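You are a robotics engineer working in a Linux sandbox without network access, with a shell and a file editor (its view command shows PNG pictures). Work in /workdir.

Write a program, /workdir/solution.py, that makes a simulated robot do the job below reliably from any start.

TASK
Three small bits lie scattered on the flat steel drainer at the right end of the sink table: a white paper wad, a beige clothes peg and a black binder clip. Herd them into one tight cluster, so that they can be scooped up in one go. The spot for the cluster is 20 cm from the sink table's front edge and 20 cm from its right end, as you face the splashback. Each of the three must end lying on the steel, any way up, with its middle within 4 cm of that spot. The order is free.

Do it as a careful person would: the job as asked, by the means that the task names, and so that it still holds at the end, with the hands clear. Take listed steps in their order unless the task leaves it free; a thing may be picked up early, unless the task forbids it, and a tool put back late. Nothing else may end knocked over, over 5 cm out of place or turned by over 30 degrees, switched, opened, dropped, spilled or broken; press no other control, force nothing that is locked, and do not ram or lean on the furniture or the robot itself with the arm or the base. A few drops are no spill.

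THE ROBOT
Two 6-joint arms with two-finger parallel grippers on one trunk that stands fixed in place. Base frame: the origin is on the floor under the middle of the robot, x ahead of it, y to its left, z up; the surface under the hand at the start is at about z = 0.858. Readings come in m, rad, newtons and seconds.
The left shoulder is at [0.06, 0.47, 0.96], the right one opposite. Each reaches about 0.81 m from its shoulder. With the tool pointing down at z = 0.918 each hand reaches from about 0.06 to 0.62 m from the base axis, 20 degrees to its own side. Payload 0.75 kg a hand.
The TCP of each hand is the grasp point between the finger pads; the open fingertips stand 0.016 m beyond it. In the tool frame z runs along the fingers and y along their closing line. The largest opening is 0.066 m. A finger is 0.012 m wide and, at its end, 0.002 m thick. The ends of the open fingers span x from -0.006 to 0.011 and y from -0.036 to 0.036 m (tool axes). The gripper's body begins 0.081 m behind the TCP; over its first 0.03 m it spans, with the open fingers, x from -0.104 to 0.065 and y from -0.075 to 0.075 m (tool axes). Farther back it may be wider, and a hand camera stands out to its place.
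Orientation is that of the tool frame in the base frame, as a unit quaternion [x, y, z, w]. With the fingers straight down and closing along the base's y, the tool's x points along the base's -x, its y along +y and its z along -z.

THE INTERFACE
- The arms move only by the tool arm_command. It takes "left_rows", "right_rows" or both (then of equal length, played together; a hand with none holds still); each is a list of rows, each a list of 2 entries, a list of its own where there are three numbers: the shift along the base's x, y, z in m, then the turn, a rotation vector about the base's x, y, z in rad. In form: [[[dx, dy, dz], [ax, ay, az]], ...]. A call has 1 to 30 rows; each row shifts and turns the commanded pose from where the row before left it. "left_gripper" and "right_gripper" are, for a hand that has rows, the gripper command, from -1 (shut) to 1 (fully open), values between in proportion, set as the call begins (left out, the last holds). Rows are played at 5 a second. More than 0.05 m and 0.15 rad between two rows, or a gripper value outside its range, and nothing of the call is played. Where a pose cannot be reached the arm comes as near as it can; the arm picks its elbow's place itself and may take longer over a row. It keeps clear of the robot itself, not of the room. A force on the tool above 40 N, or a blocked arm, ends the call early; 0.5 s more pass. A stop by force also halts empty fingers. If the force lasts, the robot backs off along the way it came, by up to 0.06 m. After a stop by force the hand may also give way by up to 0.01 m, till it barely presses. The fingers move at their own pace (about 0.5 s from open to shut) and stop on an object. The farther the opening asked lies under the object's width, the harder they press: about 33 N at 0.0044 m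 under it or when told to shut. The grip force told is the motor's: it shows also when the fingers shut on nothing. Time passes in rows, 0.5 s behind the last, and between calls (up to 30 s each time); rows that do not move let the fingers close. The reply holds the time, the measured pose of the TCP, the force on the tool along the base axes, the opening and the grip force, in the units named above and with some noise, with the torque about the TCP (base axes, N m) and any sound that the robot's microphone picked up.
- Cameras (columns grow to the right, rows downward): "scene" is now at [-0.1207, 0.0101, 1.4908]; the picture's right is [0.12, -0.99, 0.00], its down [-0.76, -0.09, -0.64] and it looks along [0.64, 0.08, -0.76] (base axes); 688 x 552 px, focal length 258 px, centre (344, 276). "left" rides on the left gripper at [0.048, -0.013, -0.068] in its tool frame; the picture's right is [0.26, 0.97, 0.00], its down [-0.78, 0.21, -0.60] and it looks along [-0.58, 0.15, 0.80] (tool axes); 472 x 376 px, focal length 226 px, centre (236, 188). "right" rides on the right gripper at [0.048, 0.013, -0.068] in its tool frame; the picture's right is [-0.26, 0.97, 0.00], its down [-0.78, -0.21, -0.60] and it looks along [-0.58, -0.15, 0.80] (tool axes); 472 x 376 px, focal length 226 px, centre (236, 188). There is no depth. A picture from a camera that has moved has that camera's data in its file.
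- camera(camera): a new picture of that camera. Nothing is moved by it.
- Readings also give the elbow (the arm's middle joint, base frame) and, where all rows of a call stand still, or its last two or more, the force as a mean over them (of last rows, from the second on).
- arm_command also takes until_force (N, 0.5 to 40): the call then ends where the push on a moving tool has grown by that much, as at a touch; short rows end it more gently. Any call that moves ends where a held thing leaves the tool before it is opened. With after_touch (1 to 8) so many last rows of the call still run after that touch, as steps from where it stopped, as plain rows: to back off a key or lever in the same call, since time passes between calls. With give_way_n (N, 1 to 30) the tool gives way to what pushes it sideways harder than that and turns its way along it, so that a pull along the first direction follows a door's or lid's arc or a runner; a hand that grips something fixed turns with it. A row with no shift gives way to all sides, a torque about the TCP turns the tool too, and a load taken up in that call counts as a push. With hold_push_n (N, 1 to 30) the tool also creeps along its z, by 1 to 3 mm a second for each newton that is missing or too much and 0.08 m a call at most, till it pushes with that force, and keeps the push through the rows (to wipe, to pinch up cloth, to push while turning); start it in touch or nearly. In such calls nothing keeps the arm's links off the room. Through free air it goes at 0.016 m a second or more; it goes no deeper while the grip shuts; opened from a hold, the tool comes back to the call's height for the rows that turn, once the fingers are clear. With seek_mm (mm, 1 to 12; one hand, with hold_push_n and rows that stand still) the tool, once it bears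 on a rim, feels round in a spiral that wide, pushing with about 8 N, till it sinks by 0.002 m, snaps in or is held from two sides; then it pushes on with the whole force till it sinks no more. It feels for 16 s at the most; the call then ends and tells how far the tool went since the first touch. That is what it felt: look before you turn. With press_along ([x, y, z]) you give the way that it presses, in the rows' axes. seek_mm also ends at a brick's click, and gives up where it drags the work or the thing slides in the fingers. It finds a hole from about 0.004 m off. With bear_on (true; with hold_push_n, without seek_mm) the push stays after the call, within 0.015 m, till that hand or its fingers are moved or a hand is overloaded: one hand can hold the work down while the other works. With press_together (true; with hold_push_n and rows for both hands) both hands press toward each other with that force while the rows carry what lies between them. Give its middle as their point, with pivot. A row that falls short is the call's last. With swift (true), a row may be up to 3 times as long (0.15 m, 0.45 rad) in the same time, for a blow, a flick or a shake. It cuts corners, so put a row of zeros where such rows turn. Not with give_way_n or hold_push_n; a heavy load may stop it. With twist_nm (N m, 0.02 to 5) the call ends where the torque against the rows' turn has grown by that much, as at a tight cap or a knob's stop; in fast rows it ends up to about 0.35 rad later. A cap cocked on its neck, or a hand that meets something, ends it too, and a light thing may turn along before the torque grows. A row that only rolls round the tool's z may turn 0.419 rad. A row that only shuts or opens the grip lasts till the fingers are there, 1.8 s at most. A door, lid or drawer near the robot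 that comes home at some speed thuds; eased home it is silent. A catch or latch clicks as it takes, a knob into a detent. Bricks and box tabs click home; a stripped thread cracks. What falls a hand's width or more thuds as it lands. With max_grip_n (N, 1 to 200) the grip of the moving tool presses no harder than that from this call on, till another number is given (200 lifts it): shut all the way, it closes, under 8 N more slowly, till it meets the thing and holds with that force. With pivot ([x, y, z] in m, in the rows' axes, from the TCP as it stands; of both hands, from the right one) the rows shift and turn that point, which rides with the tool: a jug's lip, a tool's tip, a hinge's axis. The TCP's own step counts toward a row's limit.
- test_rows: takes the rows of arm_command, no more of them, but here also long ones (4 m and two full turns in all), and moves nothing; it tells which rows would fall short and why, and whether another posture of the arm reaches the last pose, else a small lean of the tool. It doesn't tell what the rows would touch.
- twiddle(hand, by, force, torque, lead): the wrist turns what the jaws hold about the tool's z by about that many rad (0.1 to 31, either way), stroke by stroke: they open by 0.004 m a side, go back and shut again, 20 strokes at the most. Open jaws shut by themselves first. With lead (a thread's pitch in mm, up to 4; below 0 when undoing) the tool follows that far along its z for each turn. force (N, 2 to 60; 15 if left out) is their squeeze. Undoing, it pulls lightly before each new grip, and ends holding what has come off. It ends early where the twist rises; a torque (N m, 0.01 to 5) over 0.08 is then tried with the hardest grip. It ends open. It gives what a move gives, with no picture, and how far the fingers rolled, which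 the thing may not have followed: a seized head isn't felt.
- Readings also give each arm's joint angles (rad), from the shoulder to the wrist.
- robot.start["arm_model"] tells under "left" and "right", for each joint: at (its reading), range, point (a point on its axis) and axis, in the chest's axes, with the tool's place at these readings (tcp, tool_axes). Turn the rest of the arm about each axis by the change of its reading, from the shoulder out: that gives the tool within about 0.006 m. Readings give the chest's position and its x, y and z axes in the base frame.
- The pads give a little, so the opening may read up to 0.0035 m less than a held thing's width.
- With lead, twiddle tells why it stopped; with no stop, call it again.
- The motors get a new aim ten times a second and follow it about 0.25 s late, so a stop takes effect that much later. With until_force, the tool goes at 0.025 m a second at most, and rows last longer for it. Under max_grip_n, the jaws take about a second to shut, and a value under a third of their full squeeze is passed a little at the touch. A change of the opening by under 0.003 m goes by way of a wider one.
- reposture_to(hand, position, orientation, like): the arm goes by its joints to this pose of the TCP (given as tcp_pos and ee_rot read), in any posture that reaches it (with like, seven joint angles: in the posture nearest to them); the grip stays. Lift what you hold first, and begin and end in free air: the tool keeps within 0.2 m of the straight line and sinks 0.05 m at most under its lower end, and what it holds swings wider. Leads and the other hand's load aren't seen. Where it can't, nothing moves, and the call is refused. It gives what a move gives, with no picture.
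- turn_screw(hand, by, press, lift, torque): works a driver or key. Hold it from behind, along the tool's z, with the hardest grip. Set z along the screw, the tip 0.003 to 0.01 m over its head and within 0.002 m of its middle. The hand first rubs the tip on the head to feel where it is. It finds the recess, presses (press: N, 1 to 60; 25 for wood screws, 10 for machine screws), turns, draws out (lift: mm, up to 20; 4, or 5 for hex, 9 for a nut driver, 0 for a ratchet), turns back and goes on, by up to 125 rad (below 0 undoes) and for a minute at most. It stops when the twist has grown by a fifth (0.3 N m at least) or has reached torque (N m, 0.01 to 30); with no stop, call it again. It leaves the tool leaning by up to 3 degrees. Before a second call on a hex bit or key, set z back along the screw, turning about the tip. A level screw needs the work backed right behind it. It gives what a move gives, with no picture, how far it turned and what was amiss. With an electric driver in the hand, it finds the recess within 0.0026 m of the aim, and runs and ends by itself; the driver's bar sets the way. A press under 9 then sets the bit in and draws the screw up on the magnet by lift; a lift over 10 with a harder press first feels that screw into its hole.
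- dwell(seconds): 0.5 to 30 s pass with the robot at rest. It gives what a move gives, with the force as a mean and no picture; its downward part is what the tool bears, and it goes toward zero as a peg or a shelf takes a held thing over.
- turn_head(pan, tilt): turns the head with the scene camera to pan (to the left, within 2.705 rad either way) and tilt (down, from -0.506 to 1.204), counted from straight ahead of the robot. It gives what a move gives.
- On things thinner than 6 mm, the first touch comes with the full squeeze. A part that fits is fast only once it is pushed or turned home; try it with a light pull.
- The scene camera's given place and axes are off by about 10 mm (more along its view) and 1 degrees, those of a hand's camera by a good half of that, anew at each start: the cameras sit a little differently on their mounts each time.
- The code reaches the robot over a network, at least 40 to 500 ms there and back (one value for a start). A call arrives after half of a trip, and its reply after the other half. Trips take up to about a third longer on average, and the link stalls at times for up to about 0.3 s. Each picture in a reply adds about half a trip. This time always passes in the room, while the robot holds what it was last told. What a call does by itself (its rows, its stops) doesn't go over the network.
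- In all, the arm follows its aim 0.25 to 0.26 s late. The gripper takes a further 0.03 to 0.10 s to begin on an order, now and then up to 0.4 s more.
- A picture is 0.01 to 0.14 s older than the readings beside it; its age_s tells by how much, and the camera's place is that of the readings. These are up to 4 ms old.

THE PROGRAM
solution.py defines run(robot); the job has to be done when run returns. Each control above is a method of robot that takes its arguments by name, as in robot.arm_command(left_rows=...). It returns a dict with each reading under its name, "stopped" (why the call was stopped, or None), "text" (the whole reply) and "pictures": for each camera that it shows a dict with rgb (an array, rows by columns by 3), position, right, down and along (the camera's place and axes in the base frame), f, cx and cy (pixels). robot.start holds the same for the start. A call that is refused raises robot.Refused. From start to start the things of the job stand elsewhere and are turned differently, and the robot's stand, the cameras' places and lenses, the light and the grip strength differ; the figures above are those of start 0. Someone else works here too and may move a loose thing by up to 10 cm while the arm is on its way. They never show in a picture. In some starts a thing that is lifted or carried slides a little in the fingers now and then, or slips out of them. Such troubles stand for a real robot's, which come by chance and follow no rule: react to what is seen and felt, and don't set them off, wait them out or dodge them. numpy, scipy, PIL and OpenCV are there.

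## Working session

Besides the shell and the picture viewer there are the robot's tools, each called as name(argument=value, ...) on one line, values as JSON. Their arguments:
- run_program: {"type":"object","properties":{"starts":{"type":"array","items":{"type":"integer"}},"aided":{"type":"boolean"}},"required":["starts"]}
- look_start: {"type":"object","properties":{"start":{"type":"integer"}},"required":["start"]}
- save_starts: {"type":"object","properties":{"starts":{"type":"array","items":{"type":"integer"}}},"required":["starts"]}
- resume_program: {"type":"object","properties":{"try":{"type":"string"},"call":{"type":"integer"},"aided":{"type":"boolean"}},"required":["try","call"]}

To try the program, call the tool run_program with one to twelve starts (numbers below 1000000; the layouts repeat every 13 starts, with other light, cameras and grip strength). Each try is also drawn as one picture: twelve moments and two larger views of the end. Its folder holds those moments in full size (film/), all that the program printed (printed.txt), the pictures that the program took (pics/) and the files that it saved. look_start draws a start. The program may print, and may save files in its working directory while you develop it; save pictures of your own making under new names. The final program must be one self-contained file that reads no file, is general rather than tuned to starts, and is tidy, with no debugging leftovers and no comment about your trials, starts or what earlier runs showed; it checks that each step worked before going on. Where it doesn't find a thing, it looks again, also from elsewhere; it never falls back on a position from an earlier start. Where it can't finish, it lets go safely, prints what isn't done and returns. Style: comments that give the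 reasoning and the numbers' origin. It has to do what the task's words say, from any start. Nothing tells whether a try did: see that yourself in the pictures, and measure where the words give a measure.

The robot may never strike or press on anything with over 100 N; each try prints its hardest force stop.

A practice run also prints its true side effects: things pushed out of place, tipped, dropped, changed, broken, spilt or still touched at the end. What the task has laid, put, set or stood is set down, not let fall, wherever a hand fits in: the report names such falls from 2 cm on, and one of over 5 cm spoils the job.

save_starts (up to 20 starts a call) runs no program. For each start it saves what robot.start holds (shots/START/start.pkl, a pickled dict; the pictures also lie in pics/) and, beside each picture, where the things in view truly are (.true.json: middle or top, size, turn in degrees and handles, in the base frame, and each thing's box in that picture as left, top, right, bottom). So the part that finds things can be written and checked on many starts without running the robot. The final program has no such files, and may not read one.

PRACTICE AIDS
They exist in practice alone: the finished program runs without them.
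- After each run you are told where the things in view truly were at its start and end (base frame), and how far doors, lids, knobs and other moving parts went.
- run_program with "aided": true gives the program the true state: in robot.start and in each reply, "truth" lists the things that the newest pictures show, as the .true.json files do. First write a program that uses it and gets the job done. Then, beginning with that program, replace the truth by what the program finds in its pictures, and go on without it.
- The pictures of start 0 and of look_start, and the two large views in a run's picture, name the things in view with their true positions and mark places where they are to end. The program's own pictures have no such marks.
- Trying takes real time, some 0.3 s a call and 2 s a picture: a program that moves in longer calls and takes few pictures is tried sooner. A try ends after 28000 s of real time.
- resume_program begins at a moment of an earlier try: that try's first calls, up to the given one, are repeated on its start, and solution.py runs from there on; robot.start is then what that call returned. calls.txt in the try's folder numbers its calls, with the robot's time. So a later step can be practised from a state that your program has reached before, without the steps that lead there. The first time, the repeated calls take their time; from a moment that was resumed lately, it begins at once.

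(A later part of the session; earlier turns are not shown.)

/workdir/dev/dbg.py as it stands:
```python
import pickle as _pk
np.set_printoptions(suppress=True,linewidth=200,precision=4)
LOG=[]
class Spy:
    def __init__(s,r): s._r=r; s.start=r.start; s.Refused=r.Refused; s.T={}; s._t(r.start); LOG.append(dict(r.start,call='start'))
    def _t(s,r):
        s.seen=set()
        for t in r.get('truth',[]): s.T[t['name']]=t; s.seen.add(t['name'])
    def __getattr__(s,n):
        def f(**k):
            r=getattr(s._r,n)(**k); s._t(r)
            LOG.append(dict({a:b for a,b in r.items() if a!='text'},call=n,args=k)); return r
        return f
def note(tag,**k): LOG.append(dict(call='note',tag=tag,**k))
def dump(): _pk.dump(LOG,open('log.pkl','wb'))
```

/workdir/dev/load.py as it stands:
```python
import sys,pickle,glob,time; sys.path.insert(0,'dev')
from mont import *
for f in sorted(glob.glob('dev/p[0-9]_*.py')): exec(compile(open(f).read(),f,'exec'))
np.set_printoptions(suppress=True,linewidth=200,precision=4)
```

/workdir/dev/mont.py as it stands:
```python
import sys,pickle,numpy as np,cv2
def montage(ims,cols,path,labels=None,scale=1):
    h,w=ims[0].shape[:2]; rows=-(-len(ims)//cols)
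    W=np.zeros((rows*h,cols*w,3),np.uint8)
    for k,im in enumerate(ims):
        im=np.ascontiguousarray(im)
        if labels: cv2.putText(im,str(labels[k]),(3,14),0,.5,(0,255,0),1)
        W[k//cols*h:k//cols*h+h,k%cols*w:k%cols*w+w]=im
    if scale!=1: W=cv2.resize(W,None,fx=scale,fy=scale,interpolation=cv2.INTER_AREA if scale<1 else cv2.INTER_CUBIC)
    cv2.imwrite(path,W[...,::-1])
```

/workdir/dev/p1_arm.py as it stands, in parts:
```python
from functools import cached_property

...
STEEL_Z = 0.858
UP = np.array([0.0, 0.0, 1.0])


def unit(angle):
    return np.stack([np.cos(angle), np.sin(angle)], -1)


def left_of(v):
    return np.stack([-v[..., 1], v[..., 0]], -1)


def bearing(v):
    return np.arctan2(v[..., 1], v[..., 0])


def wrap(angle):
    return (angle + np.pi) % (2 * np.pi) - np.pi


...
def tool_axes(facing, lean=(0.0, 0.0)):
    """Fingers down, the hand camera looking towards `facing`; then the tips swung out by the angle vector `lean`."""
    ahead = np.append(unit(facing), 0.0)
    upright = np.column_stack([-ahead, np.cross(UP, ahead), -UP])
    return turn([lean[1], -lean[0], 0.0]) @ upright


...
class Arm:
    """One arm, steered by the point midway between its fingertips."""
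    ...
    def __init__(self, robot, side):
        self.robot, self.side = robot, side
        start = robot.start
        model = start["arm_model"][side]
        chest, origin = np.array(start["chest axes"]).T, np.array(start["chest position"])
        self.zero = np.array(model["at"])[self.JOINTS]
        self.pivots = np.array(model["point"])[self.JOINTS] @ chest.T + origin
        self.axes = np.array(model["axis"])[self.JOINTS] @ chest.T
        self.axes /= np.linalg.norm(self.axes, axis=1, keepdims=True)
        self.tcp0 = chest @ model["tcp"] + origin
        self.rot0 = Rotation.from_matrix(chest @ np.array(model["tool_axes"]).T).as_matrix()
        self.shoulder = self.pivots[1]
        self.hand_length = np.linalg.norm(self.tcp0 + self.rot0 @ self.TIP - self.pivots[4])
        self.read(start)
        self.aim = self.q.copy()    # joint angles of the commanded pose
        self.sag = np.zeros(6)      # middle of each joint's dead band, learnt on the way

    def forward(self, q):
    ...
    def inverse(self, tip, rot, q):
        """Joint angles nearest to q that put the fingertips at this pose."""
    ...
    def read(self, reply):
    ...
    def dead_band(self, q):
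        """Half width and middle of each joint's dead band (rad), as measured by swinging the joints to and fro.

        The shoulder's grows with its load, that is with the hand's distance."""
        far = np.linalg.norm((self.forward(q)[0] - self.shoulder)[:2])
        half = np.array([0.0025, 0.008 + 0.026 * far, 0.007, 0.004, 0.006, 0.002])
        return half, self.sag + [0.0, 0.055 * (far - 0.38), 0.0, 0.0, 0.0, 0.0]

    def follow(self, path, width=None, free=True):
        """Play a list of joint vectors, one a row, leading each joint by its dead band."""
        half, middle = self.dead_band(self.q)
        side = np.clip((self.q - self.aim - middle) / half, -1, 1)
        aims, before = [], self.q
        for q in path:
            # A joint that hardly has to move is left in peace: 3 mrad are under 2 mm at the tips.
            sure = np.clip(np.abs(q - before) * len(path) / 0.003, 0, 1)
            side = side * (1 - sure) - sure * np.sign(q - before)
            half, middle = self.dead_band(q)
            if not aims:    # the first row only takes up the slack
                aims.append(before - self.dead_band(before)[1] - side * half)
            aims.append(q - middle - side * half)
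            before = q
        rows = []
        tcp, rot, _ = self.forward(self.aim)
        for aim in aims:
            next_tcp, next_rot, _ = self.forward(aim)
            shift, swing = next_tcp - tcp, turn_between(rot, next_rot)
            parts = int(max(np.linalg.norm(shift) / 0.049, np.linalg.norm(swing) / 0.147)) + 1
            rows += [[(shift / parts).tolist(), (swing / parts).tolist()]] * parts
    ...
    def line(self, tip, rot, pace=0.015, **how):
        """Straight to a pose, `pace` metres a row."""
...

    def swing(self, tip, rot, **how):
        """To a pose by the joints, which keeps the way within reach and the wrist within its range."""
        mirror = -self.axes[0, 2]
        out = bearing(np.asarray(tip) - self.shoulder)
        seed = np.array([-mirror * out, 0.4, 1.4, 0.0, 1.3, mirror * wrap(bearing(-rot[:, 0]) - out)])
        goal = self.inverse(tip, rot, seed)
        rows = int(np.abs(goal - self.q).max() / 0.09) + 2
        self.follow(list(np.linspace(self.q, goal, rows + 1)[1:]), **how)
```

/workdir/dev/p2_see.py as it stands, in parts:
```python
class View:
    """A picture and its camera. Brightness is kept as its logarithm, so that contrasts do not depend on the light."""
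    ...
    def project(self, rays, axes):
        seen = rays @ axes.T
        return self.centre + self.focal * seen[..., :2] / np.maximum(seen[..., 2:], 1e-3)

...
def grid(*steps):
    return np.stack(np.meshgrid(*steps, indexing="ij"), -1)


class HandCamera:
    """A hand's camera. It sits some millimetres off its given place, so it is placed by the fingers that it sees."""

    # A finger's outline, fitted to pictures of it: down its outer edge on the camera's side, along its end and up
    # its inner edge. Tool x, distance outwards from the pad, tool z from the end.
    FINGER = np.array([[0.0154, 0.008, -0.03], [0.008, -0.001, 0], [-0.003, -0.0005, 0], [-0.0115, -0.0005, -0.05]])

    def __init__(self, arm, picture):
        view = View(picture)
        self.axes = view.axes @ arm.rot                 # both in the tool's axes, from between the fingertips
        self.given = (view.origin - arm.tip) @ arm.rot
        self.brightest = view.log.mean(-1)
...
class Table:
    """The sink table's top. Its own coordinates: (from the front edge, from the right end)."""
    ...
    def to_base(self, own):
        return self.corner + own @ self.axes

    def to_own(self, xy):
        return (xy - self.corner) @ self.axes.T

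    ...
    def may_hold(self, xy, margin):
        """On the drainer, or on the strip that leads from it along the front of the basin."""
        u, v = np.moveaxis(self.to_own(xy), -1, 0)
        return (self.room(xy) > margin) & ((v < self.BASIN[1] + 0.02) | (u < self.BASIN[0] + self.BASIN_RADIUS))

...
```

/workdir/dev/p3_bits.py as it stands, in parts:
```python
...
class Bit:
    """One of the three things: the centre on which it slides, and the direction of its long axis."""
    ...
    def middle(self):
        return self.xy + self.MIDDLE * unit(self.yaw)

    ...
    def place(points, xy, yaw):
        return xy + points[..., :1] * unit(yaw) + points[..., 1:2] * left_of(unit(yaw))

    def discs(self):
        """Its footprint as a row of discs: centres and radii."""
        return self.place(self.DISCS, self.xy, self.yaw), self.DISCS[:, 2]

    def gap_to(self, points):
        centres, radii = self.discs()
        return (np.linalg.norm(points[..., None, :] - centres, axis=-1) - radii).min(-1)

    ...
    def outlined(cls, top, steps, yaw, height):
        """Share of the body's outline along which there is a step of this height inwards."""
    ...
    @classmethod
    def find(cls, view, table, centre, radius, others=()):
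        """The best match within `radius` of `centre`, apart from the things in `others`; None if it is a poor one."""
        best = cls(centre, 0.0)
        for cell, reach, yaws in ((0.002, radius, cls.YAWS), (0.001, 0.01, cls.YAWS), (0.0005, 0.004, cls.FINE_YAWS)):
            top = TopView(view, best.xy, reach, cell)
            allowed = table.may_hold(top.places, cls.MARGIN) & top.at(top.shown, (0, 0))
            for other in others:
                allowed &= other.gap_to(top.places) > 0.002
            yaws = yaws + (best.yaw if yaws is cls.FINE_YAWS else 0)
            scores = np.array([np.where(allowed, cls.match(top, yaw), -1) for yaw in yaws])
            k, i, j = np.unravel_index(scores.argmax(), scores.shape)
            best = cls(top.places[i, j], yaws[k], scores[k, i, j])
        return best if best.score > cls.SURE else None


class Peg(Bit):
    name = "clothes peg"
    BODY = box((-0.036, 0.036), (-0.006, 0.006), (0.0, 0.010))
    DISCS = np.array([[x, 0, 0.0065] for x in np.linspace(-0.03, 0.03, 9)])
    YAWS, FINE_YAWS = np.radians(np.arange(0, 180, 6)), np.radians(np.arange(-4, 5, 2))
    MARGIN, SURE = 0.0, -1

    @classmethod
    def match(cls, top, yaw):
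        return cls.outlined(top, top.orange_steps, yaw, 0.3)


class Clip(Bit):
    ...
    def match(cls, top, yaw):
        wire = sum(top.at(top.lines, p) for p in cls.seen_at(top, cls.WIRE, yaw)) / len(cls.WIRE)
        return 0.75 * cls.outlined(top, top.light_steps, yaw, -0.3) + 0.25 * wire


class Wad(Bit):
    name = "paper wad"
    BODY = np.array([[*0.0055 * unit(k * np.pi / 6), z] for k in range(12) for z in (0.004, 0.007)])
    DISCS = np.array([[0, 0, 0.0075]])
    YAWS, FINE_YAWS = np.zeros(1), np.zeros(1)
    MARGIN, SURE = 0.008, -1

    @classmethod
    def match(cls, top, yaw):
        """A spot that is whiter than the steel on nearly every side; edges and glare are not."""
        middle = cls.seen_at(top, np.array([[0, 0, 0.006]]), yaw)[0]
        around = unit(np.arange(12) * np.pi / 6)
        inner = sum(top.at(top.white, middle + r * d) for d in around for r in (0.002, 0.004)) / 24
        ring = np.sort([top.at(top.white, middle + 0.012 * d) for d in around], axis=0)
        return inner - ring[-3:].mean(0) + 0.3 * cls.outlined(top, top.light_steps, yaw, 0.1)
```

```bash
cd /workdir; python - <<'E'
s=open('dev/p1_arm.py').read()
s=s.replace('''        self.aim = self.q.copy()    # joint angles of the commanded pose
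        self.sag = np.zeros(6)      # middle of each joint's dead band, learnt on the way
''','''        self.sag = np.array([0.0, 0.0025, 0.004, 0.0, 0.004, 0.0])    # middle of the dead bands, refined on the way
        self.aim = self.q - self.dead_band(self.q)[1]                 # joint angles of the commanded pose
''')
s=s.replace("self.sag + [0.0, 0.055 * (far - 0.38), 0.0, 0.0, 0.0, 0.0]","self.sag + [0.0, 0.037 * far, 0.0, 0.0, 0.0, 0.0]")
s=s.replace('''            if not aims:    # the first row only takes up the slack
                aims.append(before - self.dead_band(before)[1] - side * half)
''','''            if not aims:    # the first rows only take up the slack
                aims = list(np.linspace(self.aim, before - self.dead_band(before)[1] - side * half, 4)[1:])
''')
open('dev/p1_arm.py','w').write(s)
s=open('dev/p3_bits.py').read()
s=s.replace('''    MARGIN, SURE = 0.0, -1

    @classmethod
    def match(cls, top, yaw):
        return cls.outlined(top, top.orange_steps, yaw, 0.3)
''','''    MARGIN, SURE = 0.0, 0.36

    @classmethod
    def match(cls, top, yaw):
        return cls.outlined(top, top.orange_steps, yaw, 0.3)

    def cradle(self, heading):
        """Pushed on its side it swings round till it lies against both fingers. Pushed end on it slips past."""
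        slant = abs(wrap(2 * (self.yaw - heading) + np.pi)) / 2
        return None if slant > np.radians(50) else (0.026, heading + np.pi / 2, 0.005 * slant ** 2)
''')
s=s.replace('''    MARGIN, SURE = 0.0, -1
''','''    MARGIN, SURE = 0.0, 0.45
''')
s=s.replace('''yaw, -0.3) + 0.25 * wire
''','''yaw, -0.3) + 0.25 * wire

    def cradle(self, heading):
        return 0.014, self.yaw, 0.0
''')
s=s.replace("MARGIN, SURE = 0.008, -1","MARGIN, SURE = 0.008, 0.33")
s+='''
    def cradle(self, heading):
        return 0.006, 0.0, 0.0
'''
open('dev/p3_bits.py','w').write(s)
E
cat > dev/p4_plan.py <<'E'


def free_run(movers, still, heading):
    """How far one set of discs can slide along `heading` before it meets another."""
    apart = still[0] - movers[0][:, None]
    ahead, aside = apart @ unit(heading), apart @ left_of(unit(heading))
    chord = (movers[1][:, None] + still[1]) ** 2 - aside ** 2
    meets = (chord > 0) & (ahead > 0)
    return max(0.0, (ahead[meets] - np.sqrt(chord[meets])).min()) if meets.any() else np.inf


def finger_discs(tip, heading, width):
    """The fingertips' footprint up to a bit's height; they stand 3 mm ahead of the tool's axis."""
    return Bit.place(grid((-0.001, 0.007), (-width / 2 - 0.002, width / 2 + 0.002)).reshape(-1, 2), tip, heading), np.full(4, 0.003)


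def posture(arm, heading, width, places):
    """The most upright hand that reaches all these places, its camera ahead of the fingers. None if there is none."""
    # A lean across the stroke lifts one finger; 4 mm keep it well below the top of the lowest bit.
    across = min(np.arcsin(0.004 / (width + 0.002)), 0.3)
    leans = Bit.place(grid(np.linspace(-MAX_LEAN, MAX_LEAN, 27), np.linspace(-across, across, 7)).reshape(-1, 2), 0, heading)
    size = np.linalg.norm(leans, axis=1)
    wrists = places[:, None] - arm.hand_length * np.sinc(size / np.pi)[:, None] * leans - arm.shoulder[:2]
    rise = STEEL_Z + LOOK_HEIGHT + arm.hand_length * np.cos(size) - arm.shoulder[2]
    fits = (np.hypot(np.linalg.norm(wrists, axis=-1), rise) < WRIST_REACH).all(0) & (size <= MAX_LEAN)
    if not fits.any():
        return None
    out = bearing(places.mean(0) - arm.shoulder[:2])
    facing = out + np.clip(wrap(heading + np.pi - out), -MAX_ROLL, MAX_ROLL)
    return tool_axes(facing, leans[fits][size[fits].argmin()])


@dataclass
class Stroke:
    """A straight push with two fingertips side by side."""
    kind: type
    heading: float
    width: float
    start: np.ndarray
    end: np.ndarray
    after: dict     # where the bits will then lie
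    gain: float     # how much nearer that brings them, less its risks
    arm: Arm = None
    rot: np.ndarray = None


def strokes(table, bits, kind, targets):
    """All safe strokes on one bit, whichever arm may make them."""
    bit, others = bits[kind], [other for other in bits.values() if type(other) is not kind]

    def off(thing):    # flattens out near the target, so that the worst placed bit counts most
        return np.hypot(np.linalg.norm(thing.middle - targets[type(thing)]), 0.02)

    def safe(thing, heading, length):    # a thing near an edge may only be moved away from it
        way = np.linspace(0, length, 9)
        room = table.room(thing.xy + way[:, None] * unit(heading))
        return (room > np.minimum(room[0] + 0.6 * way, 0.025) - 0.001).all()

    for heading in np.radians(np.arange(0, 360, 5)):
        cradle = bit.cradle(heading)
        if cradle is None:
            continue
        width, yaw, risk = cradle
        ahead, settled = unit(heading), kind(bit.xy, yaw)
        afar = finger_discs(bit.xy - 0.1 * ahead, heading, width)
        first, last = (min(free_run(afar, pose.discs(), heading) - 0.1, -0.01) for pose in (bit, settled))
        start = bit.xy + (first - LANDING_GAP) * ahead
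        fingers = finger_discs(start, heading, width)
        if any(other.gap_to(fingers[0]).min() < 0.009 for other in others):
            continue
        runs = [min(free_run(bit.discs(), other.discs(), heading), free_run(settled.discs(), other.discs(), heading),
                    free_run(fingers, other.discs(), heading) - (last - first + LANDING_GAP)) for other in others]
        for length in np.arange(0.006, LONGEST_STROKE, 0.004):
            after, gain = {kind: kind(bit.xy + length * ahead, yaw)}, -risk
            if not safe(bit, heading, length):
                break
            gain += off(bit) - off(after[kind])
            for other, run in zip(others, runs):
                shove = max(length - run, 0.0)    # what is in the way is taken to slide straight ahead
                after[type(other)] = moved = type(other)(other.xy + shove * ahead, other.yaw)
                if shove:
                    gain += min(off(other) - off(moved), 0.0) - (0.2 * shove if safe(other, heading, shove) else 1.0)
            if gain > 0:
                yield Stroke(kind, heading, width, start, bit.xy + (last + length) * ahead, after, gain)


def best_stroke(table, bits, kind, targets, arms, busy):
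    """The most useful stroke within reach. A lean costs a little, and so does changing from the `busy` arm."""
    best = None
    for stroke in sorted(strokes(table, bits, kind, targets), key=lambda stroke: -stroke.gain):
        if best and stroke.gain < best.gain:
            break
        for arm in arms:
            places = np.array([stroke.start, stroke.end, stroke.after[kind].xy]) + arm.offset[:2]
            rot = posture(arm, stroke.heading, stroke.width, places)
            if rot is not None:
                gain = stroke.gain * (1 - 1.5 * (1 + rot[2, 2]) - (0.0 if arm is busy else 0.15))
                if best is None or gain > best.gain:
                    best = replace(stroke, gain=gain, arm=arm, rot=rot)
    return best
E
cat > dev/p5_job.py <<'E'


class Lost(Exception):
    """Something cannot be found."""


class Job:
    """Positions are kept as the scene camera first saw the table; each arm has its own offset from that."""

    def __init__(self, robot):
        self.robot = robot
        self.arms = [Arm(robot, side) for side in PARKS]
        self.cameras = {arm: HandCamera(arm, robot.start["pictures"][arm.side]) for arm in self.arms}
        self.out = list(self.arms)    # arms that are not parked
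        self.table, self.bits = None, {}

    def picture(self, camera):
        return self.robot.camera(camera=camera)["pictures"][camera]

    def distance(self, kind):
        return np.linalg.norm(self.bits[kind].middle - self.table.spot)

    def park(self, but=None):
        for arm in [arm for arm in self.out if arm is not but]:
            if arm.tip[2] < STEEL_Z + LOOK_HEIGHT - 0.01:
                arm.line([*arm.tip[:2], STEEL_Z + LOOK_HEIGHT], arm.rot, free=False)
            if arm.tip[2] < STEEL_Z + TRAVEL_HEIGHT:
                arm.line(self.above(arm, arm.tip[:2]), arm.rot)
            arm.swing(PARKS[arm.side], tool_axes(0.0), width=Arm.OPEN)
            self.out.remove(arm)

    @staticmethod
    def above(arm, xy):
        """A point at travelling height, drawn in a little so that the elbow stays bent."""
        return np.append(xy + 0.03 * unit(bearing(arm.shoulder[:2] - xy)), STEEL_Z + TRAVEL_HEIGHT)

    def hover(self, arm, xy, rot, width):
        """Fingertips to looking height over a place."""
        self.park(but=arm)
        goal = np.append(xy, STEEL_Z + LOOK_HEIGHT) + arm.offset
        if arm not in self.out or abs(arm.joints_for(goal, rot) - arm.q).max() > 0.5:
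            if arm in self.out:
                arm.line(self.above(arm, arm.tip[:2]), arm.rot)
            self.out = [arm]
            arm.swing(self.above(arm, goal[:2]), rot)
        arm.line(goal, rot, width=width)

    def survey(self):
        """Find the table and the bits with the scene camera, the hands out of the way."""
        self.park()
        for pan, tilt in HEAD_POSES:
            self.robot.turn_head(pan=pan, tilt=tilt)
            view = View(self.picture("scene"))
            table = Table.find(view)
            if table is None:
                continue
            self.table = self.table or table
            found = []
            for kind in KINDS:
                bit = kind.find(view, table, table.to_base(np.array([0.3, 0.3])), 0.3, found)
                found += [bit] if bit else []
            for bit in found:
                bit.xy, bit.yaw = self.table.to_base(table.to_own(bit.xy)), bit.yaw + self.table.yaw - table.yaw
                known = self.bits.get(type(bit))
                # From afar the clip's wires hardly show, so a direction known from close by is kept.
                if known and np.linalg.norm(known.xy - bit.xy) < 0.02 and np.cos(known.yaw - bit.yaw) < -0.8:
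                    bit.yaw += np.pi
            if len(found) == len(KINDS):
                self.bits = {type(bit): bit for bit in found}
                return
        raise Lost("the bits cannot be found")

    def hand_view(self, arm):
        view = self.cameras[arm].view(self.picture(arm.side), arm.width)
        view.origin -= arm.offset
        return view

    def look(self, arm, rot, kind, centre, radius):
        """Look down at a bit from between the open fingers. Returns it, if seen, and notes where its neighbours lie."""
        self.hover(arm, self.bits[kind].middle + 0.008 * unit(bearing(rot[:, 0]) + np.pi), rot, Arm.OPEN)
        view, seen = self.hand_view(arm), {}
        for other in KINDS:
            known = self.bits[other]
            if other is kind:
                seen[other] = other.find(view, self.table, centre, radius, [b for b in seen.values() if b], slack=0.03)
            elif np.linalg.norm(known.xy - self.bits[kind].xy) < 0.06:
                seen[other] = other.find(view, self.table, known.xy, 0.025, [b for b in seen.values() if b])
        return {other: bit for other, bit in seen.items() if bit}

    def meet(self, arm, rot, kind):
        """First close look at a surveyed bit. What the two cameras disagree by is the arm's offset, unless it has moved."""
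        surveyed = self.bits[kind]
        seen = self.look(arm, rot, kind, surveyed.xy, 0.045)
        if kind not in seen:
            return False
        miss = seen[kind].xy - surveyed.xy
        if np.linalg.norm(miss) > 0.012:
            self.survey()
            if np.linalg.norm(self.bits[kind].xy - surveyed.xy) > 0.005:
                return False
        arm.offset[:2] += miss
        for bit in seen.values():
            bit.xy -= miss
        self.bits.update(seen)
        return True

    def touch(self, arm, xy, rot):
        """Feel for the steel; returns the height that the fingertips read on it."""
        xy = xy + arm.offset[:2]
        arm.line([*xy, STEEL_Z + 0.018], rot, pace=0.008)
        arm.line([*xy, STEEL_Z - 0.006], rot, pace=0.004, free=False)
        return arm.tip[2]

    def push(self, stroke):
        arm, rot, kind, ahead = stroke.arm, stroke.rot, stroke.kind, unit(stroke.heading)
        # The height is felt where the stroke starts or, if that is off the steel, at the nearest clear place on it.
        places = stroke.start + 0.005 * grid(*[np.arange(-14, 15)] * 2).reshape(-1, 2)
        clear = self.table.room(places) > stroke.width / 2 + 0.012
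        on_steel = self.table.room(stroke.start) > stroke.width / 2 + 0.012
        for bit in self.bits.values():
            clear &= bit.gap_to(places) > stroke.width / 2 + 0.015
        feel = stroke.start if on_steel else min(places[clear], key=lambda p: np.linalg.norm(p - stroke.start))
        self.hover(arm, feel, rot, stroke.width)
        floor = self.touch(arm, feel, rot)
        level = floor + (0.0015 if on_steel else 0.0035)

        def slide(xy, **how):
            arm.line([*(xy + arm.offset[:2]), level], rot, pace=0.005, **how)

        if not on_steel:
            arm.line([*arm.tip[:2], STEEL_Z + LOOK_HEIGHT], rot, free=False)
            self.hover(arm, stroke.start, rot, stroke.width)
            slide(stroke.start)
        slide(stroke.start)
        bit = self.bits[kind]
        others = [other for other in self.bits.values() if other is not bit]
        close = kind.find(self.hand_view(arm), self.table, bit.xy, 0.008, others, slack=0.03)
        miss = close.xy - bit.xy if close and np.linalg.norm(close.xy - bit.xy) < 0.01 else np.zeros(2)
        first, end = stroke.start + miss + 0.3 * LANDING_GAP * ahead, stroke.end + miss
        for xy in np.linspace(first, end, int(np.linalg.norm(end - first) / 0.03) + 2):
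            slide(xy)
        slide(end - 0.007 * ahead, free=False)
        arm.line([*arm.tip[:2], STEEL_Z + LOOK_HEIGHT], rot, free=False)

    def targets(self, kind):
        """The first long bit goes a little past the spot, to leave room for the second."""
        targets = dict.fromkeys(KINDS, self.table.spot)
        other = {Peg: Clip, Clip: Peg}.get(kind)
        if other and self.distance(other) > 0.06:
            targets[kind] = self.table.spot - 0.016 * unit(bearing(self.bits[other].xy - self.table.spot))
        return targets

    def herd(self, kind):
        """Push one bit stroke by stroke, looking after each, till no stroke is worth making."""
        targets, busy = self.targets(kind), None
        for _ in range(12):
            stroke = best_stroke(self.table, self.bits, kind, targets, self.arms, busy)
            if stroke is None or stroke.gain < 0.003:
                return
            if stroke.arm is not busy:
                if busy:
                    self.survey()
                if not self.meet(stroke.arm, stroke.rot, kind):
                    return
                busy = stroke.arm
                continue
            before = self.bits[kind].xy
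            self.push(stroke)
            self.bits.update(stroke.after)
            centre, radius = (before + self.bits[kind].xy) / 2, np.linalg.norm(self.bits[kind].xy - before) / 2 + 0.025
            for _ in range(2):
                expected = self.bits[kind]
                seen = self.look(busy, stroke.rot, kind, centre, radius)
                if kind not in seen:
                    return
                self.bits.update(seen)
                centre, radius = seen[kind].xy, 0.025
                if np.linalg.norm(centre - expected.xy) < 0.02:
                    break

    def work(self):
        for _ in range(10):
            self.survey()
            strays = [kind for kind in KINDS if self.distance(kind) > NEAR_ENOUGH]
            if not strays:
                return
            self.herd(min(strays, key=lambda kind: (kind is Wad, self.distance(kind))))


def run(robot):
    job = Job(robot)
    try:
        job.work()
    except (Blocked, Lost) as trouble:
        print("Not done:", trouble)
    job.park()
E
python - <<'E'
s=open('/workdir/dev/p1_arm.py').read()
s=s.replace("from functools import cached_property","from dataclasses import dataclass, replace\nfrom functools import cached_property")
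s=s.replace('''UP = np.array([0.0, 0.0, 1.0])
''','''UP = np.array([0.0, 0.0, 1.0])
LOOK_HEIGHT, TRAVEL_HEIGHT = 0.037, 0.09
MAX_LEAN, MAX_ROLL, WRIST_REACH = np.radians(30), np.radians(162), 0.575
LANDING_GAP, LONGEST_STROKE, NEAR_ENOUGH = 0.012, 0.083, 0.028
PARKS = {"left": (0.28, 0.42, 1.09), "right": (0.25, -0.30, 1.09)}
HEAD_POSES = [(0.0, 0.9), (0.2, 1.05), (-0.2, 0.75)]
''')
s=s.replace('''        self.read(start)
''','''        self.offset = np.zeros(3)
        self.read(start)
''')
a=s.index('    def swing(')
s=s[:a]+'''    def joints_for(self, tip, rot):
        """Joint angles for a pose, elbow up and the wrist's roll within half a turn of its middle."""
        mirror = -self.axes[0, 2]
        out = bearing(np.asarray(tip) - self.shoulder)
        seed = np.array([-mirror * out, 0.4, 1.4, 0.0, 1.3, mirror * wrap(bearing(-rot[:, 0]) - out)])
        return self.inverse(tip, rot, seed)

    def swing(self, tip, rot, **how):
        """To a pose by the joints, which keeps the way within reach and the wrist within its range."""
        goal = self.joints_for(tip, rot)
        rows = int(np.abs((goal - self.q) * [1, 1, 1, 1, 1, 0.7]).max() / 0.09) + 2
        self.follow(list(np.linspace(self.q, goal, rows + 1)[1:]), **how)
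'''
open('/workdir/dev/p1_arm.py','w').write(s)
s=open('/workdir/dev/p3_bits.py').read()
s=s.replace("radius, others=()):","radius, others=(), slack=0.0):").replace("table.may_hold(top.places, cls.MARGIN)","table.may_hold(top.places, cls.MARGIN - slack)")
s+='''

KINDS = (Peg, Clip, Wad)
'''
open('/workdir/dev/p3_bits.py','w').write(s)
E
cat > dev/t10.py <<'E'
exec(open('dev/load.py').read())
class Rb: pass
# offline planning on the true layouts
for st in range(13):
    S=pickle.load(open(f'shots/{st}/start.pkl','rb')); rb=Rb(); rb.start=S
    import json
    tr={}
    for f in glob.glob(f'shots/{st}/pics/*.true.json'):
        j=json.load(open(f)); j=j if isinstance(j,list) else j.get('things',j)
        for t in j: tr[t['name']]=t
    dr=tr['drainer']['top']; T=Table([dr[0]-.34,dr[1]-.2],0.)
    if 'clothes peg' not in tr or 'binder clip' not in tr: print(st,'missing'); continue
    c=tr['binder clip']; y=np.radians(c['yaw']+90)
    J=Job(rb); J.table=T; J.bits={Peg:Peg(tr['clothes peg']['centre'][:2],np.radians(tr['clothes peg']['yaw'])),Clip:Clip(c['centre'][:2]-.016*unit(y),y),Wad:Wad([dr[0]-.283,dr[1]-.022],0.)}
    s=f'{st} goal {T.spot} room {T.room(J.bits[Peg].xy):.3f} {T.room(J.bits[Clip].xy):.3f}:'; t0=time.time()
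    for _ in range(6):
        strays=[k for k in KINDS if J.distance(k)>NEAR_ENOUGH]
        if not strays: break
        kind=min(strays,key=lambda kind:(kind is Wad,J.distance(kind))); tg=J.targets(kind); busy=None; s+=f'\n   {kind.__name__}'
        for _ in range(10):
            k=best_stroke(T,J.bits,kind,tg,J.arms,busy)
            if k is None or k.gain<.003: break
            s+=f' {k.arm.side[0]}{np.degrees(k.heading):.0f}/{np.linalg.norm(k.after[kind].xy-J.bits[kind].xy)*1000:.0f}/{np.degrees(np.arccos(-k.rot[2,2])):.0f}'; busy=k.arm; J.bits.update(k.after)
    print(s,[round(J.distance(k)*1000) for k in KINDS],'%.1fs'%(time.time()-t0))
E
python dev/t10.py
```

```text
0 goal [ 0.4  -0.02] room 0.123 0.039:
   Peg l260/82/12 l260/18/16
   Clip l305/82/0 l305/82/0 l305/82/5 l340/34/10
   Wad r10/82/0 r25/54/5 r315/14/6 [15, 21, 6] 1.1s
1 goal [ 0.4  -0.02] room 0.086 0.121:
   Clip l300/82/5 l305/50/16
   Peg l210/82/24 l230/82/9 l240/18/12
   Wad r10/82/0 r5/50/0 [8, 16, 13] 1.1s
2 goal [ 0.45 -0.02] room 0.095 0.028:
   Peg l245/82/27 l260/46/29
   Clip l320/82/0 l320/82/7 l290/54/19 l355/18/22
   Wad r10/82/0 r355/50/7 [24, 10, 17] 1.2s
3 goal [ 0.4  -0.02] room 0.065 0.065:
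   Peg l235/82/0 l275/82/14
   Clip l310/82/0 l310/82/5 l340/26/10
   Wad r10/82/0 r340/54/0 r75/18/0 [13, 19, 11] 1.2s
4 goal [ 0.4  -0.02] room 0.052 0.076:
   Clip l295/82/0 l295/74/14
   Peg l235/82/0 l285/66/5 l290/18/9
   Wad r10/82/0 r40/50/5 r315/22/6 [9, 18, 12] 1.2s
5 goal [ 0.4  -0.02] room 0.102 0.056:
   Peg l230/82/8 l240/62/18
   Clip l325/82/0 l330/82/5
   Clip
   Clip
   Clip
   Clip [13, 28, 145] 1.2s
6 goal [ 0.4  -0.02] room 0.033 0.131:
   Clip l315/82/7 l305/30/14
   Peg l245/82/0 l250/82/7 l255/6/9
   Wad r10/82/0 r10/58/5 [20, 12, 6] 0.9s
7 goal [ 0.4  -0.07] room 0.036 0.018:
   Peg l270/82/0 l310/82/7 r320/78/0
   Clip l310/82/0 l310/82/0 l310/82/18 l285/14/21
   Wad r10/82/0 r5/42/0 [17, 15, 21] 1.1s
8 goal [ 0.4  -0.02] room 0.111 0.044:
   Peg r330/82/0 r340/30/3
   Clip l315/82/0 l315/82/0 l305/62/9
   Wad r10/82/0 r355/58/0 [18, 9, 14] 0.9s
9 goal [0.45 0.03] room 0.135 0.124:
   Clip l300/82/2 l305/14/7
   Peg l190/82/20 l320/42/7 l275/14/11 l260/14/12
   Wad l10/82/2 l10/46/6 [24, 18, 17] 1.1s
10 goal [ 0.4  -0.02] room 0.031 0.055:
   Clip l290/82/0 l290/82/10 l285/30/18
   Peg l250/82/0 l255/82/7 l245/10/9
   Wad r10/82/0 r5/50/0 [14, 15, 13] 1.0s
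11 goal [ 0.4  -0.07] room 0.063 0.085:
   Clip r320/82/0 r315/46/0
   Peg l250/82/9 l260/62/22
   Wad r10/82/0 r10/42/0 [11, 17, 21] 0.8s
12 goal [ 0.45 -0.02] room 0.035 0.022:
   Peg l260/82/4 l265/82/18 l265/26/24
   Clip l290/82/0 l290/82/13 l300/26/21
   Wad r10/82/0 r20/46/11 r340/10/11 [14, 17, 11] 1.0s
```

```bash
cd /workdir; cat > dev/harness.py <<'E'

_run=run
def _bits(b): return {k.__name__:(v.xy.copy(),float(v.yaw),float(v.score)) for k,v in b.items()}
def _wrap(name,pre=None,post=None):
    f=getattr(Job,name)
    def g(s,*a,**k):
        if pre: note(name+'<',bits=_bits(s.bits),**pre(s,*a,**k))
        r=f(s,*a,**k)
        note(name+'>',bits=_bits(s.bits),**(post(s,r,*a,**k) if post else {})); return r
    setattr(Job,name,g)
_wrap('push',lambda s,k,*a:dict(kind=k.kind.__name__,heading=k.heading,width=k.width,start=k.start,end=k.end,after=_bits(k.after),gain=k.gain,side=k.arm.side,rot=k.rot,offset=k.arm.offset.copy()))
_wrap('look',None,lambda s,r,arm,*a,**k:dict(seen=_bits(r),side=arm.side,offset=arm.offset.copy(),tip=arm.tip,rot=arm.rot))
_wrap('survey',None,lambda s,r:dict(corner=s.table.corner,yaw=s.table.yaw))
_wrap('touch',None,lambda s,r,arm,*a:dict(z=r,F=arm.lift,tip=arm.tip))
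_wrap('hand_view',None,lambda s,r,arm:dict(side=arm.side,origin=r.origin.copy(),axes=r.axes.copy(),hidden=r.hidden>0,tip=arm.tip,rot=arm.rot,width=arm.width,offset=arm.offset.copy()))
_line=Arm.line
def _l(s,tip,rot,*a,**k):
    _line(s,tip,rot,*a,**k); note('line',want=np.array(tip,float),tip=s.tip,F=s.lift,sag=s.sag.copy(),free=k.get('free',True),q=s.q.copy())
Arm.line=_l
_find=Bit.find.__func__
def _f(cls,view,table,centre,radius,*a,**k):
    r=_find(cls,view,table,centre,radius,*a,**k); note('find',kind=cls.__name__,centre=np.array(centre),radius=radius,got=r and (r.xy.copy(),float(r.yaw),float(r.score))); return r
Bit.find=classmethod(_f)
def run(robot):
    robot=Spy(robot)
    try: _run(robot)
    finally: dump()
E
cat > dev/mk.sh <<'E'
#!/bin/sh
cd /workdir; cat dev/p[0-9]_*.py dev/dbg.py dev/harness.py $1 > solution.py; python -c "import solution"
E
chmod +x dev/mk.sh; dev/mk.sh
```

```text
(no output)
```

run_program(starts=[27,29], aided=true)

```text
start 27: the program ran to its end; ended at 276 s after 141 calls; force stops 0; side effects: none; picture: runs/007_start27/film.png
truly, at the start (base frame, m): drainer top [0.54, -0.02, 0.858], turned -90.0 degrees; clothes peg middle [0.539, 0.104, 0.863], turned 156.0 degrees; binder clip middle [0.318, 0.081, 0.866], turned 46.0 degrees; roller brush middle [0.435, 0.429, 0.712], turned to 0.0 degrees (shut 0.0, open 360.0)
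truly, at the end (base frame, m): paper wad middle [0.386, -0.027, 0.862], turned -43.0 degrees; drainer top [0.54, -0.02, 0.858], turned -90.0 degrees; clothes peg middle [0.415, -0.006, 0.863], turned 137.0 degrees; binder clip middle [0.398, -0.021, 0.866], turned 43.0 degrees; roller brush middle [0.435, 0.429, 0.712], turned to 0.0 degrees (shut 0.0, open 360.0)
truly, parts that move: roller brush turns from 0 (shut) to 360 (open) degrees: 0 at the start, 0 to 0 on the way, 0 at the end

start 29: the program ran to its end; ended at 439 s after 209 calls; force stops 0; side effects: none; picture: runs/007_start29/film.png
truly, at the start (base frame, m): drainer top [0.54, -0.02, 0.858], turned -90.0 degrees; clothes peg middle [0.448, 0.125, 0.863], turned 96.0 degrees; binder clip middle [0.271, 0.134, 0.866], turned 100.0 degrees
truly, at the end (base frame, m): paper wad middle [0.389, -0.018, 0.862], turned -105.0 degrees; drainer top [0.54, -0.02, 0.858], turned -90.0 degrees; clothes peg middle [0.424, -0.031, 0.863], turned 37.0 degrees; binder clip middle [0.405, -0.016, 0.866], turned 149.0 degrees; roller brush middle [0.435, 0.429, 0.712], turned to 0.0 degrees (shut 0.0, open 360.0)
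truly, parts that move: roller brush turns from 0 (shut) to 360 (open) degrees: 0 at the start, 0 to 0 on the way, 0 at the end
```

```bash
cd /workdir; cat > dev/rep.py <<'E'
import sys,pickle,glob,numpy as np
np.set_printoptions(suppress=True,linewidth=200,precision=1)
N={'Peg':'clothes peg','Clip':'binder clip','Wad':'paper wad'}
def U(a): return np.array([np.cos(a),np.sin(a)])
def core(k,t):
    y=np.radians(t['yaw']+(90 if k=='Clip' else 0)); return np.array(t['centre'][:2])-(.016*U(y) if k=='Clip' else 0),y
def rel(v,h): return np.array([v@U(h),v@U(h+np.pi/2)])*1000
def deg(a,m=360): return (np.degrees(a)+m/2)%m-m/2
def report(d):
    L=pickle.load(open(d+'/log.pkl','rb')); T={}; cur=None; print('==',d)
    for i,r in enumerate(L):
        fresh=set()
        for t in r.get('truth',[]) or []: T[t['name']]=t
        if r.get('stopped'): print('  STOP',r['stopped'])
        if r['call']!='note': continue
        g=r['tag']
        if g=='survey>': print(' survey',' '.join(f"{k} {((b[0]-r['corner']-.2)*1000).round()} {deg(b[1]):.0f} {b[2]:.2f}" for k,b in r['bits'].items()))
        if g=='push<': cur=dict(r,t0=T.get(N[r['kind']]),z=[],low=None)
        if g=='touch>' and cur: cur['touch']=(r['z'],r['F']); cur['z']=[]
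        if g=='line' and cur and 'done' not in cur: cur['z'].append((r['tip']-r['want'],r['F']))
        if g=='find' and cur and 'done' not in cur: cur['low']=r['got']
        if g=='push>': cur['done']=1
        if g=='look>':
            if cur is None:
                print('  look',r['side'],' '.join(f"{k} {((b[0]-r['bits'][k][0])*1000).round()} {b[2]:.2f}" for k,b in r['seen'].items()),'off',r['offset']*1000); continue
            k=cur['kind']; h=cur['heading']; b=cur['bits'][k]; a=cur['after'][k]; s=r['seen'].get(k); m=180 if k=='Peg' else 360
            low='low none' if cur['low'] is None else f"low {rel(cur['low'][0]-b[0],h).round()} {cur['low'][2]:.2f}"
            zs=[round(e[2]*1000) for e,_ in cur['z'][:-1]]; ys=[round(rel(e[:2],h)[1]) for e,_ in cur['z'][:-1]]
            out=f"  {k} {cur['side'][0]} h{np.degrees(h):.0f} L{np.linalg.norm(a[0]-b[0])*1000:.0f} lean{np.degrees(np.arccos(-cur['rot'][2,2])):.0f} z{cur['touch'][0]*1000-858:.1f} F{cur['touch'][1]:.0f} {low} dz{zs} dy{ys}".replace(', ',',')
            if s: out+=f" miss {rel(s[0]-a[0],h).round()} s{s[2]:.2f}"+(f" yaw {deg(b[1]-h,m):.0f}>{deg(s[1]-h,m):.0f}" if k!='Wad' else '')
            else: out+=' LOST'
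            t=T.get(N[k])
            if s and t: c,y=core(k,t); out+=f" true {((s[0]+r['offset'][:2]-c)*1000).round()}"+(f"{deg(s[1]-y,m):.0f}" if k!='Wad' else '')
            print(out,''.join(o[0] for o in r['seen'] if o!=k)); cur=None
if __name__=='__main__':
    for a in sys.argv[1:]:
        for d in sorted(glob.glob('runs/'+a)): report(d)
E
python dev/rep.py '007_*'
```

```text
== runs/007_start27
 survey Peg [139. 123.] 156 0.61 Clip [-70.  90.] 137 0.89 Wad [-140.  -18.] 0 0.63
  look left  off [0. 0. 0.]
 survey Peg [138. 123.] 156 0.62 Clip [-59.  40.] 123 0.93 Wad [-141.  -18.] 0 0.64
  look right Clip [ 12. -12.] 0.74 off [0. 0. 0.]
 survey Peg [139. 123.] 156 0.61 Clip [-58.  40.] 123 0.93 Wad [-140.  -18.] 0 0.62
  Clip r h310 L82 lean10 z1.8 F18 low none dz[1,0,1,2,2,3,2] dy[-1,1,1,0,0,0,0] miss [-31.   4.] s0.85 yaw 173>-170 true [-2. -4.]3 
  look right Clip [-1. -1.] 0.69 off [ 12. -12.   0.]
  Clip r h315 L34 lean5 z1.9 F16 low none dz[1,2,0,0,-2] dy[0,2,1,-1,-1] miss [-6.  6.] s0.67 yaw -178>-162 true [-6. -2.]2 
 survey Peg [139. 123.] 156 0.62 Clip [  5. -14.] 153 0.88 Wad [-141.  -19.] 0 0.62
  look left Peg [14.  1.] 0.66 off [0. 0. 0.]
 survey Peg [139. 123.] 156 0.61 Clip [  6. -14.] 153 0.88 Wad [-141.  -18.] 0 0.62
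  Peg l h215 L82 lean24 z3.7 F18 low [-2.  4.] 0.53 dz[-2,-1,2,2,3,1,-1] dy[0,-2,4,-3,1,0,0] miss [3. 6.] s0.55 yaw -57>-85 true [2. 7.]2 
  Peg l h225 L82 lean11 z0.8 F17 low [1. 1.] 0.72 dz[-2,2,0,-1,1,0,0] dy[0,0,1,0,0,-1,-1] miss [-1. -1.] s0.70 yaw 85>-89 true [2. 7.]1 C
 survey Peg [13. 13.] 136 0.68 Clip [  6. -15.] 150 0.76 Wad [-140.  -18.] 0 0.63
  look right Wad [-4. -1.] 0.92 off [ 12. -12.   0.]
  Wad r h5 L82 lean0 z1.3 F20 low [ 2. -0.] 0.80 dz[-1,0,1,0,-1,1,1] dy[-2,2,-1,0,0,-1,3] miss [-47.  -9.] s0.71 true [-2. -3.] 
  look right Wad [ 0. -1.] 0.97 off [  8.5 -13.    0. ]
  Wad r h10 L82 lean0 z1.2 F19 low [ 2. -1.] 0.91 dz[0,-1,1,0,1,0,2] dy[-2,2,-1,-1,1,-2,4] miss [-4.  8.] s0.91 true [-6. -0.] PC
  Wad r h5 L18 lean0 z1.0 F18 low [ 2. -1.] 0.81 dz[0,0,1,1] dy[-1,-1,1,1] miss [-3.  1.] s0.96 true [-6.  0.] PC
 survey Peg [15. 15.] 138 0.62 Clip [  8. -10.] 117 0.79 Wad [-16.  -2.] -0 0.77
== runs/007_start29
 survey Peg [ 50. 144.] 96 0.66 Clip [-111.  156.] -170 0.85 Wad [-141.  -19.] 0 0.65
  look left Peg [ 9. -7.] 0.67 off [0. 0. 0.]
  Peg l h235 L82 lean0 z-1.1 F12 low [0. 0.] 0.40 dz[2,0,-2,2,-1,0,0,-1,0,1] dy[-1,0,-1,0,1,0,-1,-1,0,1] miss [ -9. -25.] s0.61 yaw 43>51 true [ 3. -2.]1 
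  look left Peg [ 1. -1.] 0.67 off [ 9. -7.  0.]
  Peg l h245 L82 lean0 z-1.3 F14 low [1. 0.] 0.36 dz[-1,2,0,0,0,0,1] dy[-2,2,-2,1,-2,1,2] miss [-13. -26.] s0.63 yaw 41>41 true [ 3. -6.]1 
  look left Peg [0. 2.] 0.69 off [ 9. -7.  0.]
  Peg l h330 L82 lean11 z0.3 F19 low [-4. -1.] 0.60 dz[0,1,-1,0,-1,1,2] dy[-1,0,0,1,1,0,-1] miss [-5.  9.] s0.67 yaw -44>-88 true [ 1. -3.]2 
  Peg l h290 L30 lean16 z-0.0 F14 low [-1. -1.] 0.60 dz[-1,0,0,-1,3] dy[0,-2,1,-1,1] miss [-1.  5.] s0.74 yaw -48>-84 true [ 0. -3.]1 
 survey Peg [20. -6.] 24 0.64 Clip [-111.  157.] -170 0.84 Wad [-141.  -19.] -0 0.64
  look left Clip [-28. -46.] 0.75 off [ 9. -7.  0.]
 survey Peg [20. -6.] 24 0.64 Clip [-139.  110.] 180 0.87 Wad [-140.  -19.] -0 0.64
 survey Peg [20. -6.] 24 0.64 Clip [-139.  110.] 180 0.87 Wad [-140.  -19.] -0 0.63
  look left Clip [ 1. -4.] 0.66 off [ 9. -7.  0.]
  Clip l h325 L82 lean0 z-1.7 F16 low [-7. -2.] 0.55 dz[1,0,-1,1,1,-1,0,0,1,0] dy[0,-1,0,0,-1,1,0,0,0,-1] miss [-19.  -5.] s0.63 yaw -145>-122 true [-2. -5.]2 
  Clip l h330 L82 lean5 z-1.7 F17 low [-2.  0.] 0.50 dz[-1,2,-1,-1,0,-1,2] dy[-1,0,0,1,0,1,-1] miss [-5. -2.] s0.72 yaw -127>-123 true [-2. -6.]0 
  Clip l h345 L38 lean10 z-0.3 F19 low [-3.  1.] 0.61 dz[0,1,-1,0,1] dy[0,2,-1,-1,-1] miss [-13.  -3.] s0.73 yaw -138>-125 true [-2. -7.]-1 P
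  Clip l h345 L10 lean10 z-0.1 F16 low [-2.  2.] 0.71 dz[2,-1,-1,2] dy[0,-1,2,-2] miss [-7.  1.] s0.75 yaw -125>-125 true [-2. -6.]-1 P
  Clip l h0 L10 lean11 z-0.2 F17 low [-2.  0.] 0.55 dz[-1,0,-1,2] dy[1,0,0,-2] miss [-7. -2.] s0.63 yaw -140>-130 true [-2. -7.]3 P
 survey Peg [20. -5.] 24 0.67 Clip [ 8. 19.] -127 0.87 Wad [-141.  -19.] 0 0.64
  look right Wad [ 6. -2.] 0.82 off [0. 0. 0.]
  Wad r h5 L82 lean0 z-0.9 F16 low [ 1. -2.] 0.75 dz[0,1,0,0,0,0,1] dy[0,1,-1,-1,0,-1,2] miss [2. 2.] s0.85 true [-0.  9.] 
  Wad r h25 L50 lean5 z-0.3 F9 low [-1. -2.] 1.29 dz[2,0,-1,-1,0] dy[0,0,1,0,-1] miss [1. 6.] s0.86 true [-0. 10.] PC
  Wad r h305 L14 lean9 z1.6 F16 low [ 2. -4.] 0.41 dz[-1,4,0,-2] dy[-1,1,1,1] LOST PC
 survey Peg [25. -9.] 36 0.67 Clip [13. 17.] -120 0.86 Wad [-11.   4.] -0 0.69
```

View /workdir/runs/007_start29/film.png

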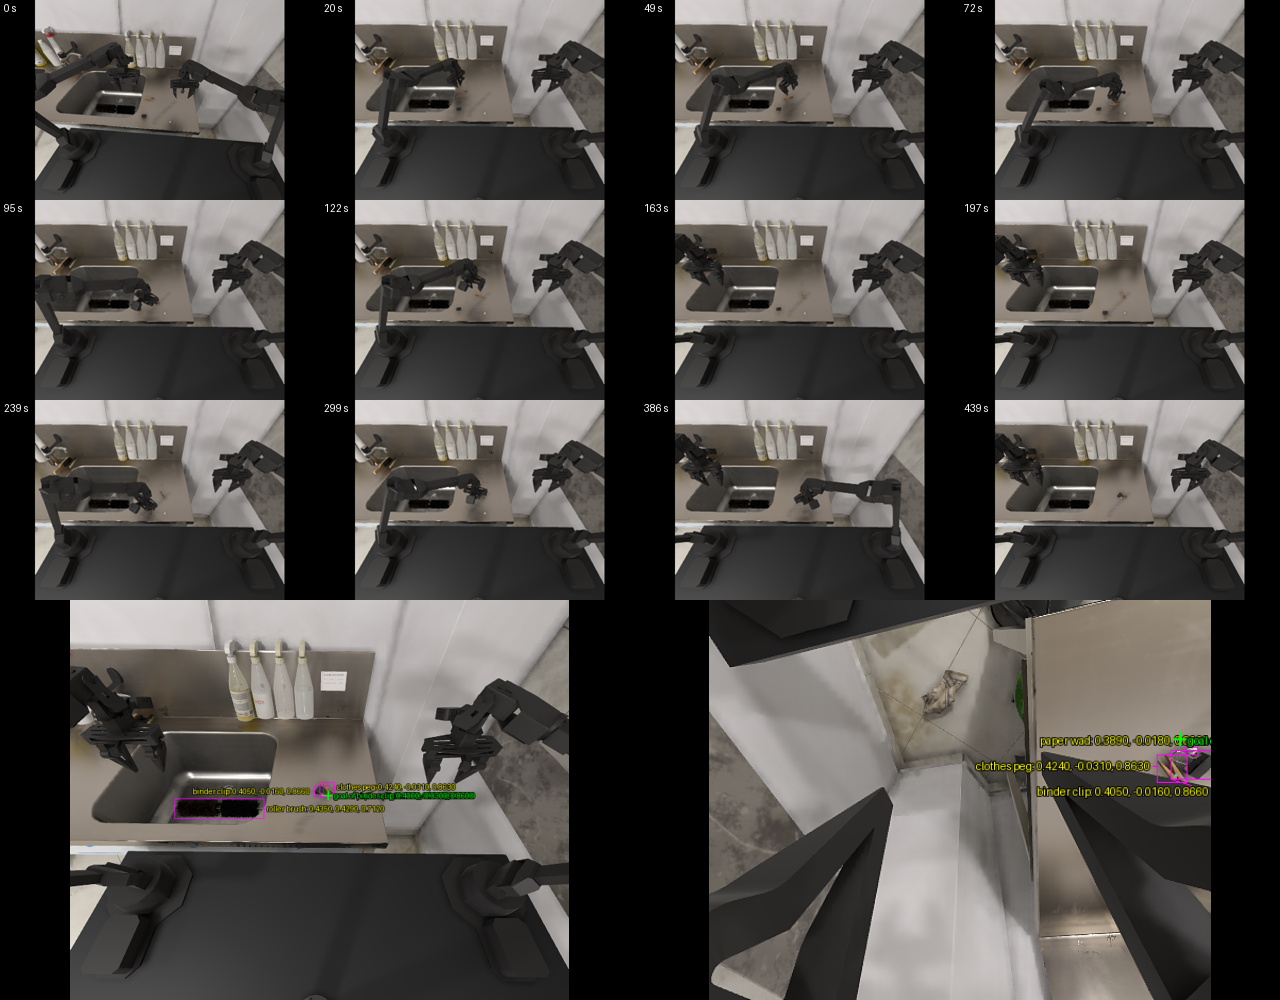

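```bash
cd /workdir; cat > dev/pics.py <<'E'
exec(open('dev/load.py').read())
def draw(im,v,b,col):
    c,r=b.discs()
    for ci,ri in zip(c,r):
        P=v.project(np.c_[ci+ri*unit(np.linspace(0,6.3,16)),np.full(16,STEEL_Z+.005)]-v.origin,v.axes)
        cv2.polylines(im,[(np.clip(P,-2000,2000)*16).astype(np.int32)],True,col,1,cv2.LINE_AA,4)
KK={k.__name__:k for k in KINDS}
def hand_pics(d):
    L=pickle.load(open(d+'/log.pkl','rb')); out=[]
    for i,r in enumerate(L):
        if r['call']=='note' and r['tag']=='hand_view>':
            p=L[i-1]['pictures'][r['side']]; v=View(p); v.origin=r['origin']; v.hidden=r['hidden'].astype(np.float32)
            F=[]
            for q in L[i+1:]:
                if q['call']=='note' and q['tag']=='find': F.append(q)
                else: break
            out.append(dict(p=p,v=v,F=F,r=r,truth=L[i-1].get('truth')))
    return out
if __name__=='__main__':
    H=hand_pics('runs/'+sys.argv[1]); a,b=int(sys.argv[2]),int(sys.argv[3]); ims=[];lab=[]
    for n,h in list(enumerate(H))[a:b]:
        im=h['p']['rgb'].copy()
        if len(sys.argv)<5:
            for f in h['F']:
                if f['got']: draw(im,h['v'],KK[f['kind']](*f['got']),(0,255,0))
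        ims.append(im[:260,60:420]); lab.append(f"{n} "+' '.join(f['kind'][0]+('%.2f'%f['got'][2] if f['got'] else '-') for f in h['F']))
    print(len(H)); montage(ims,5,'pics/v.png',lab)
E
python dev/pics.py 007_start29 0 25 raw
```

```text
30
```

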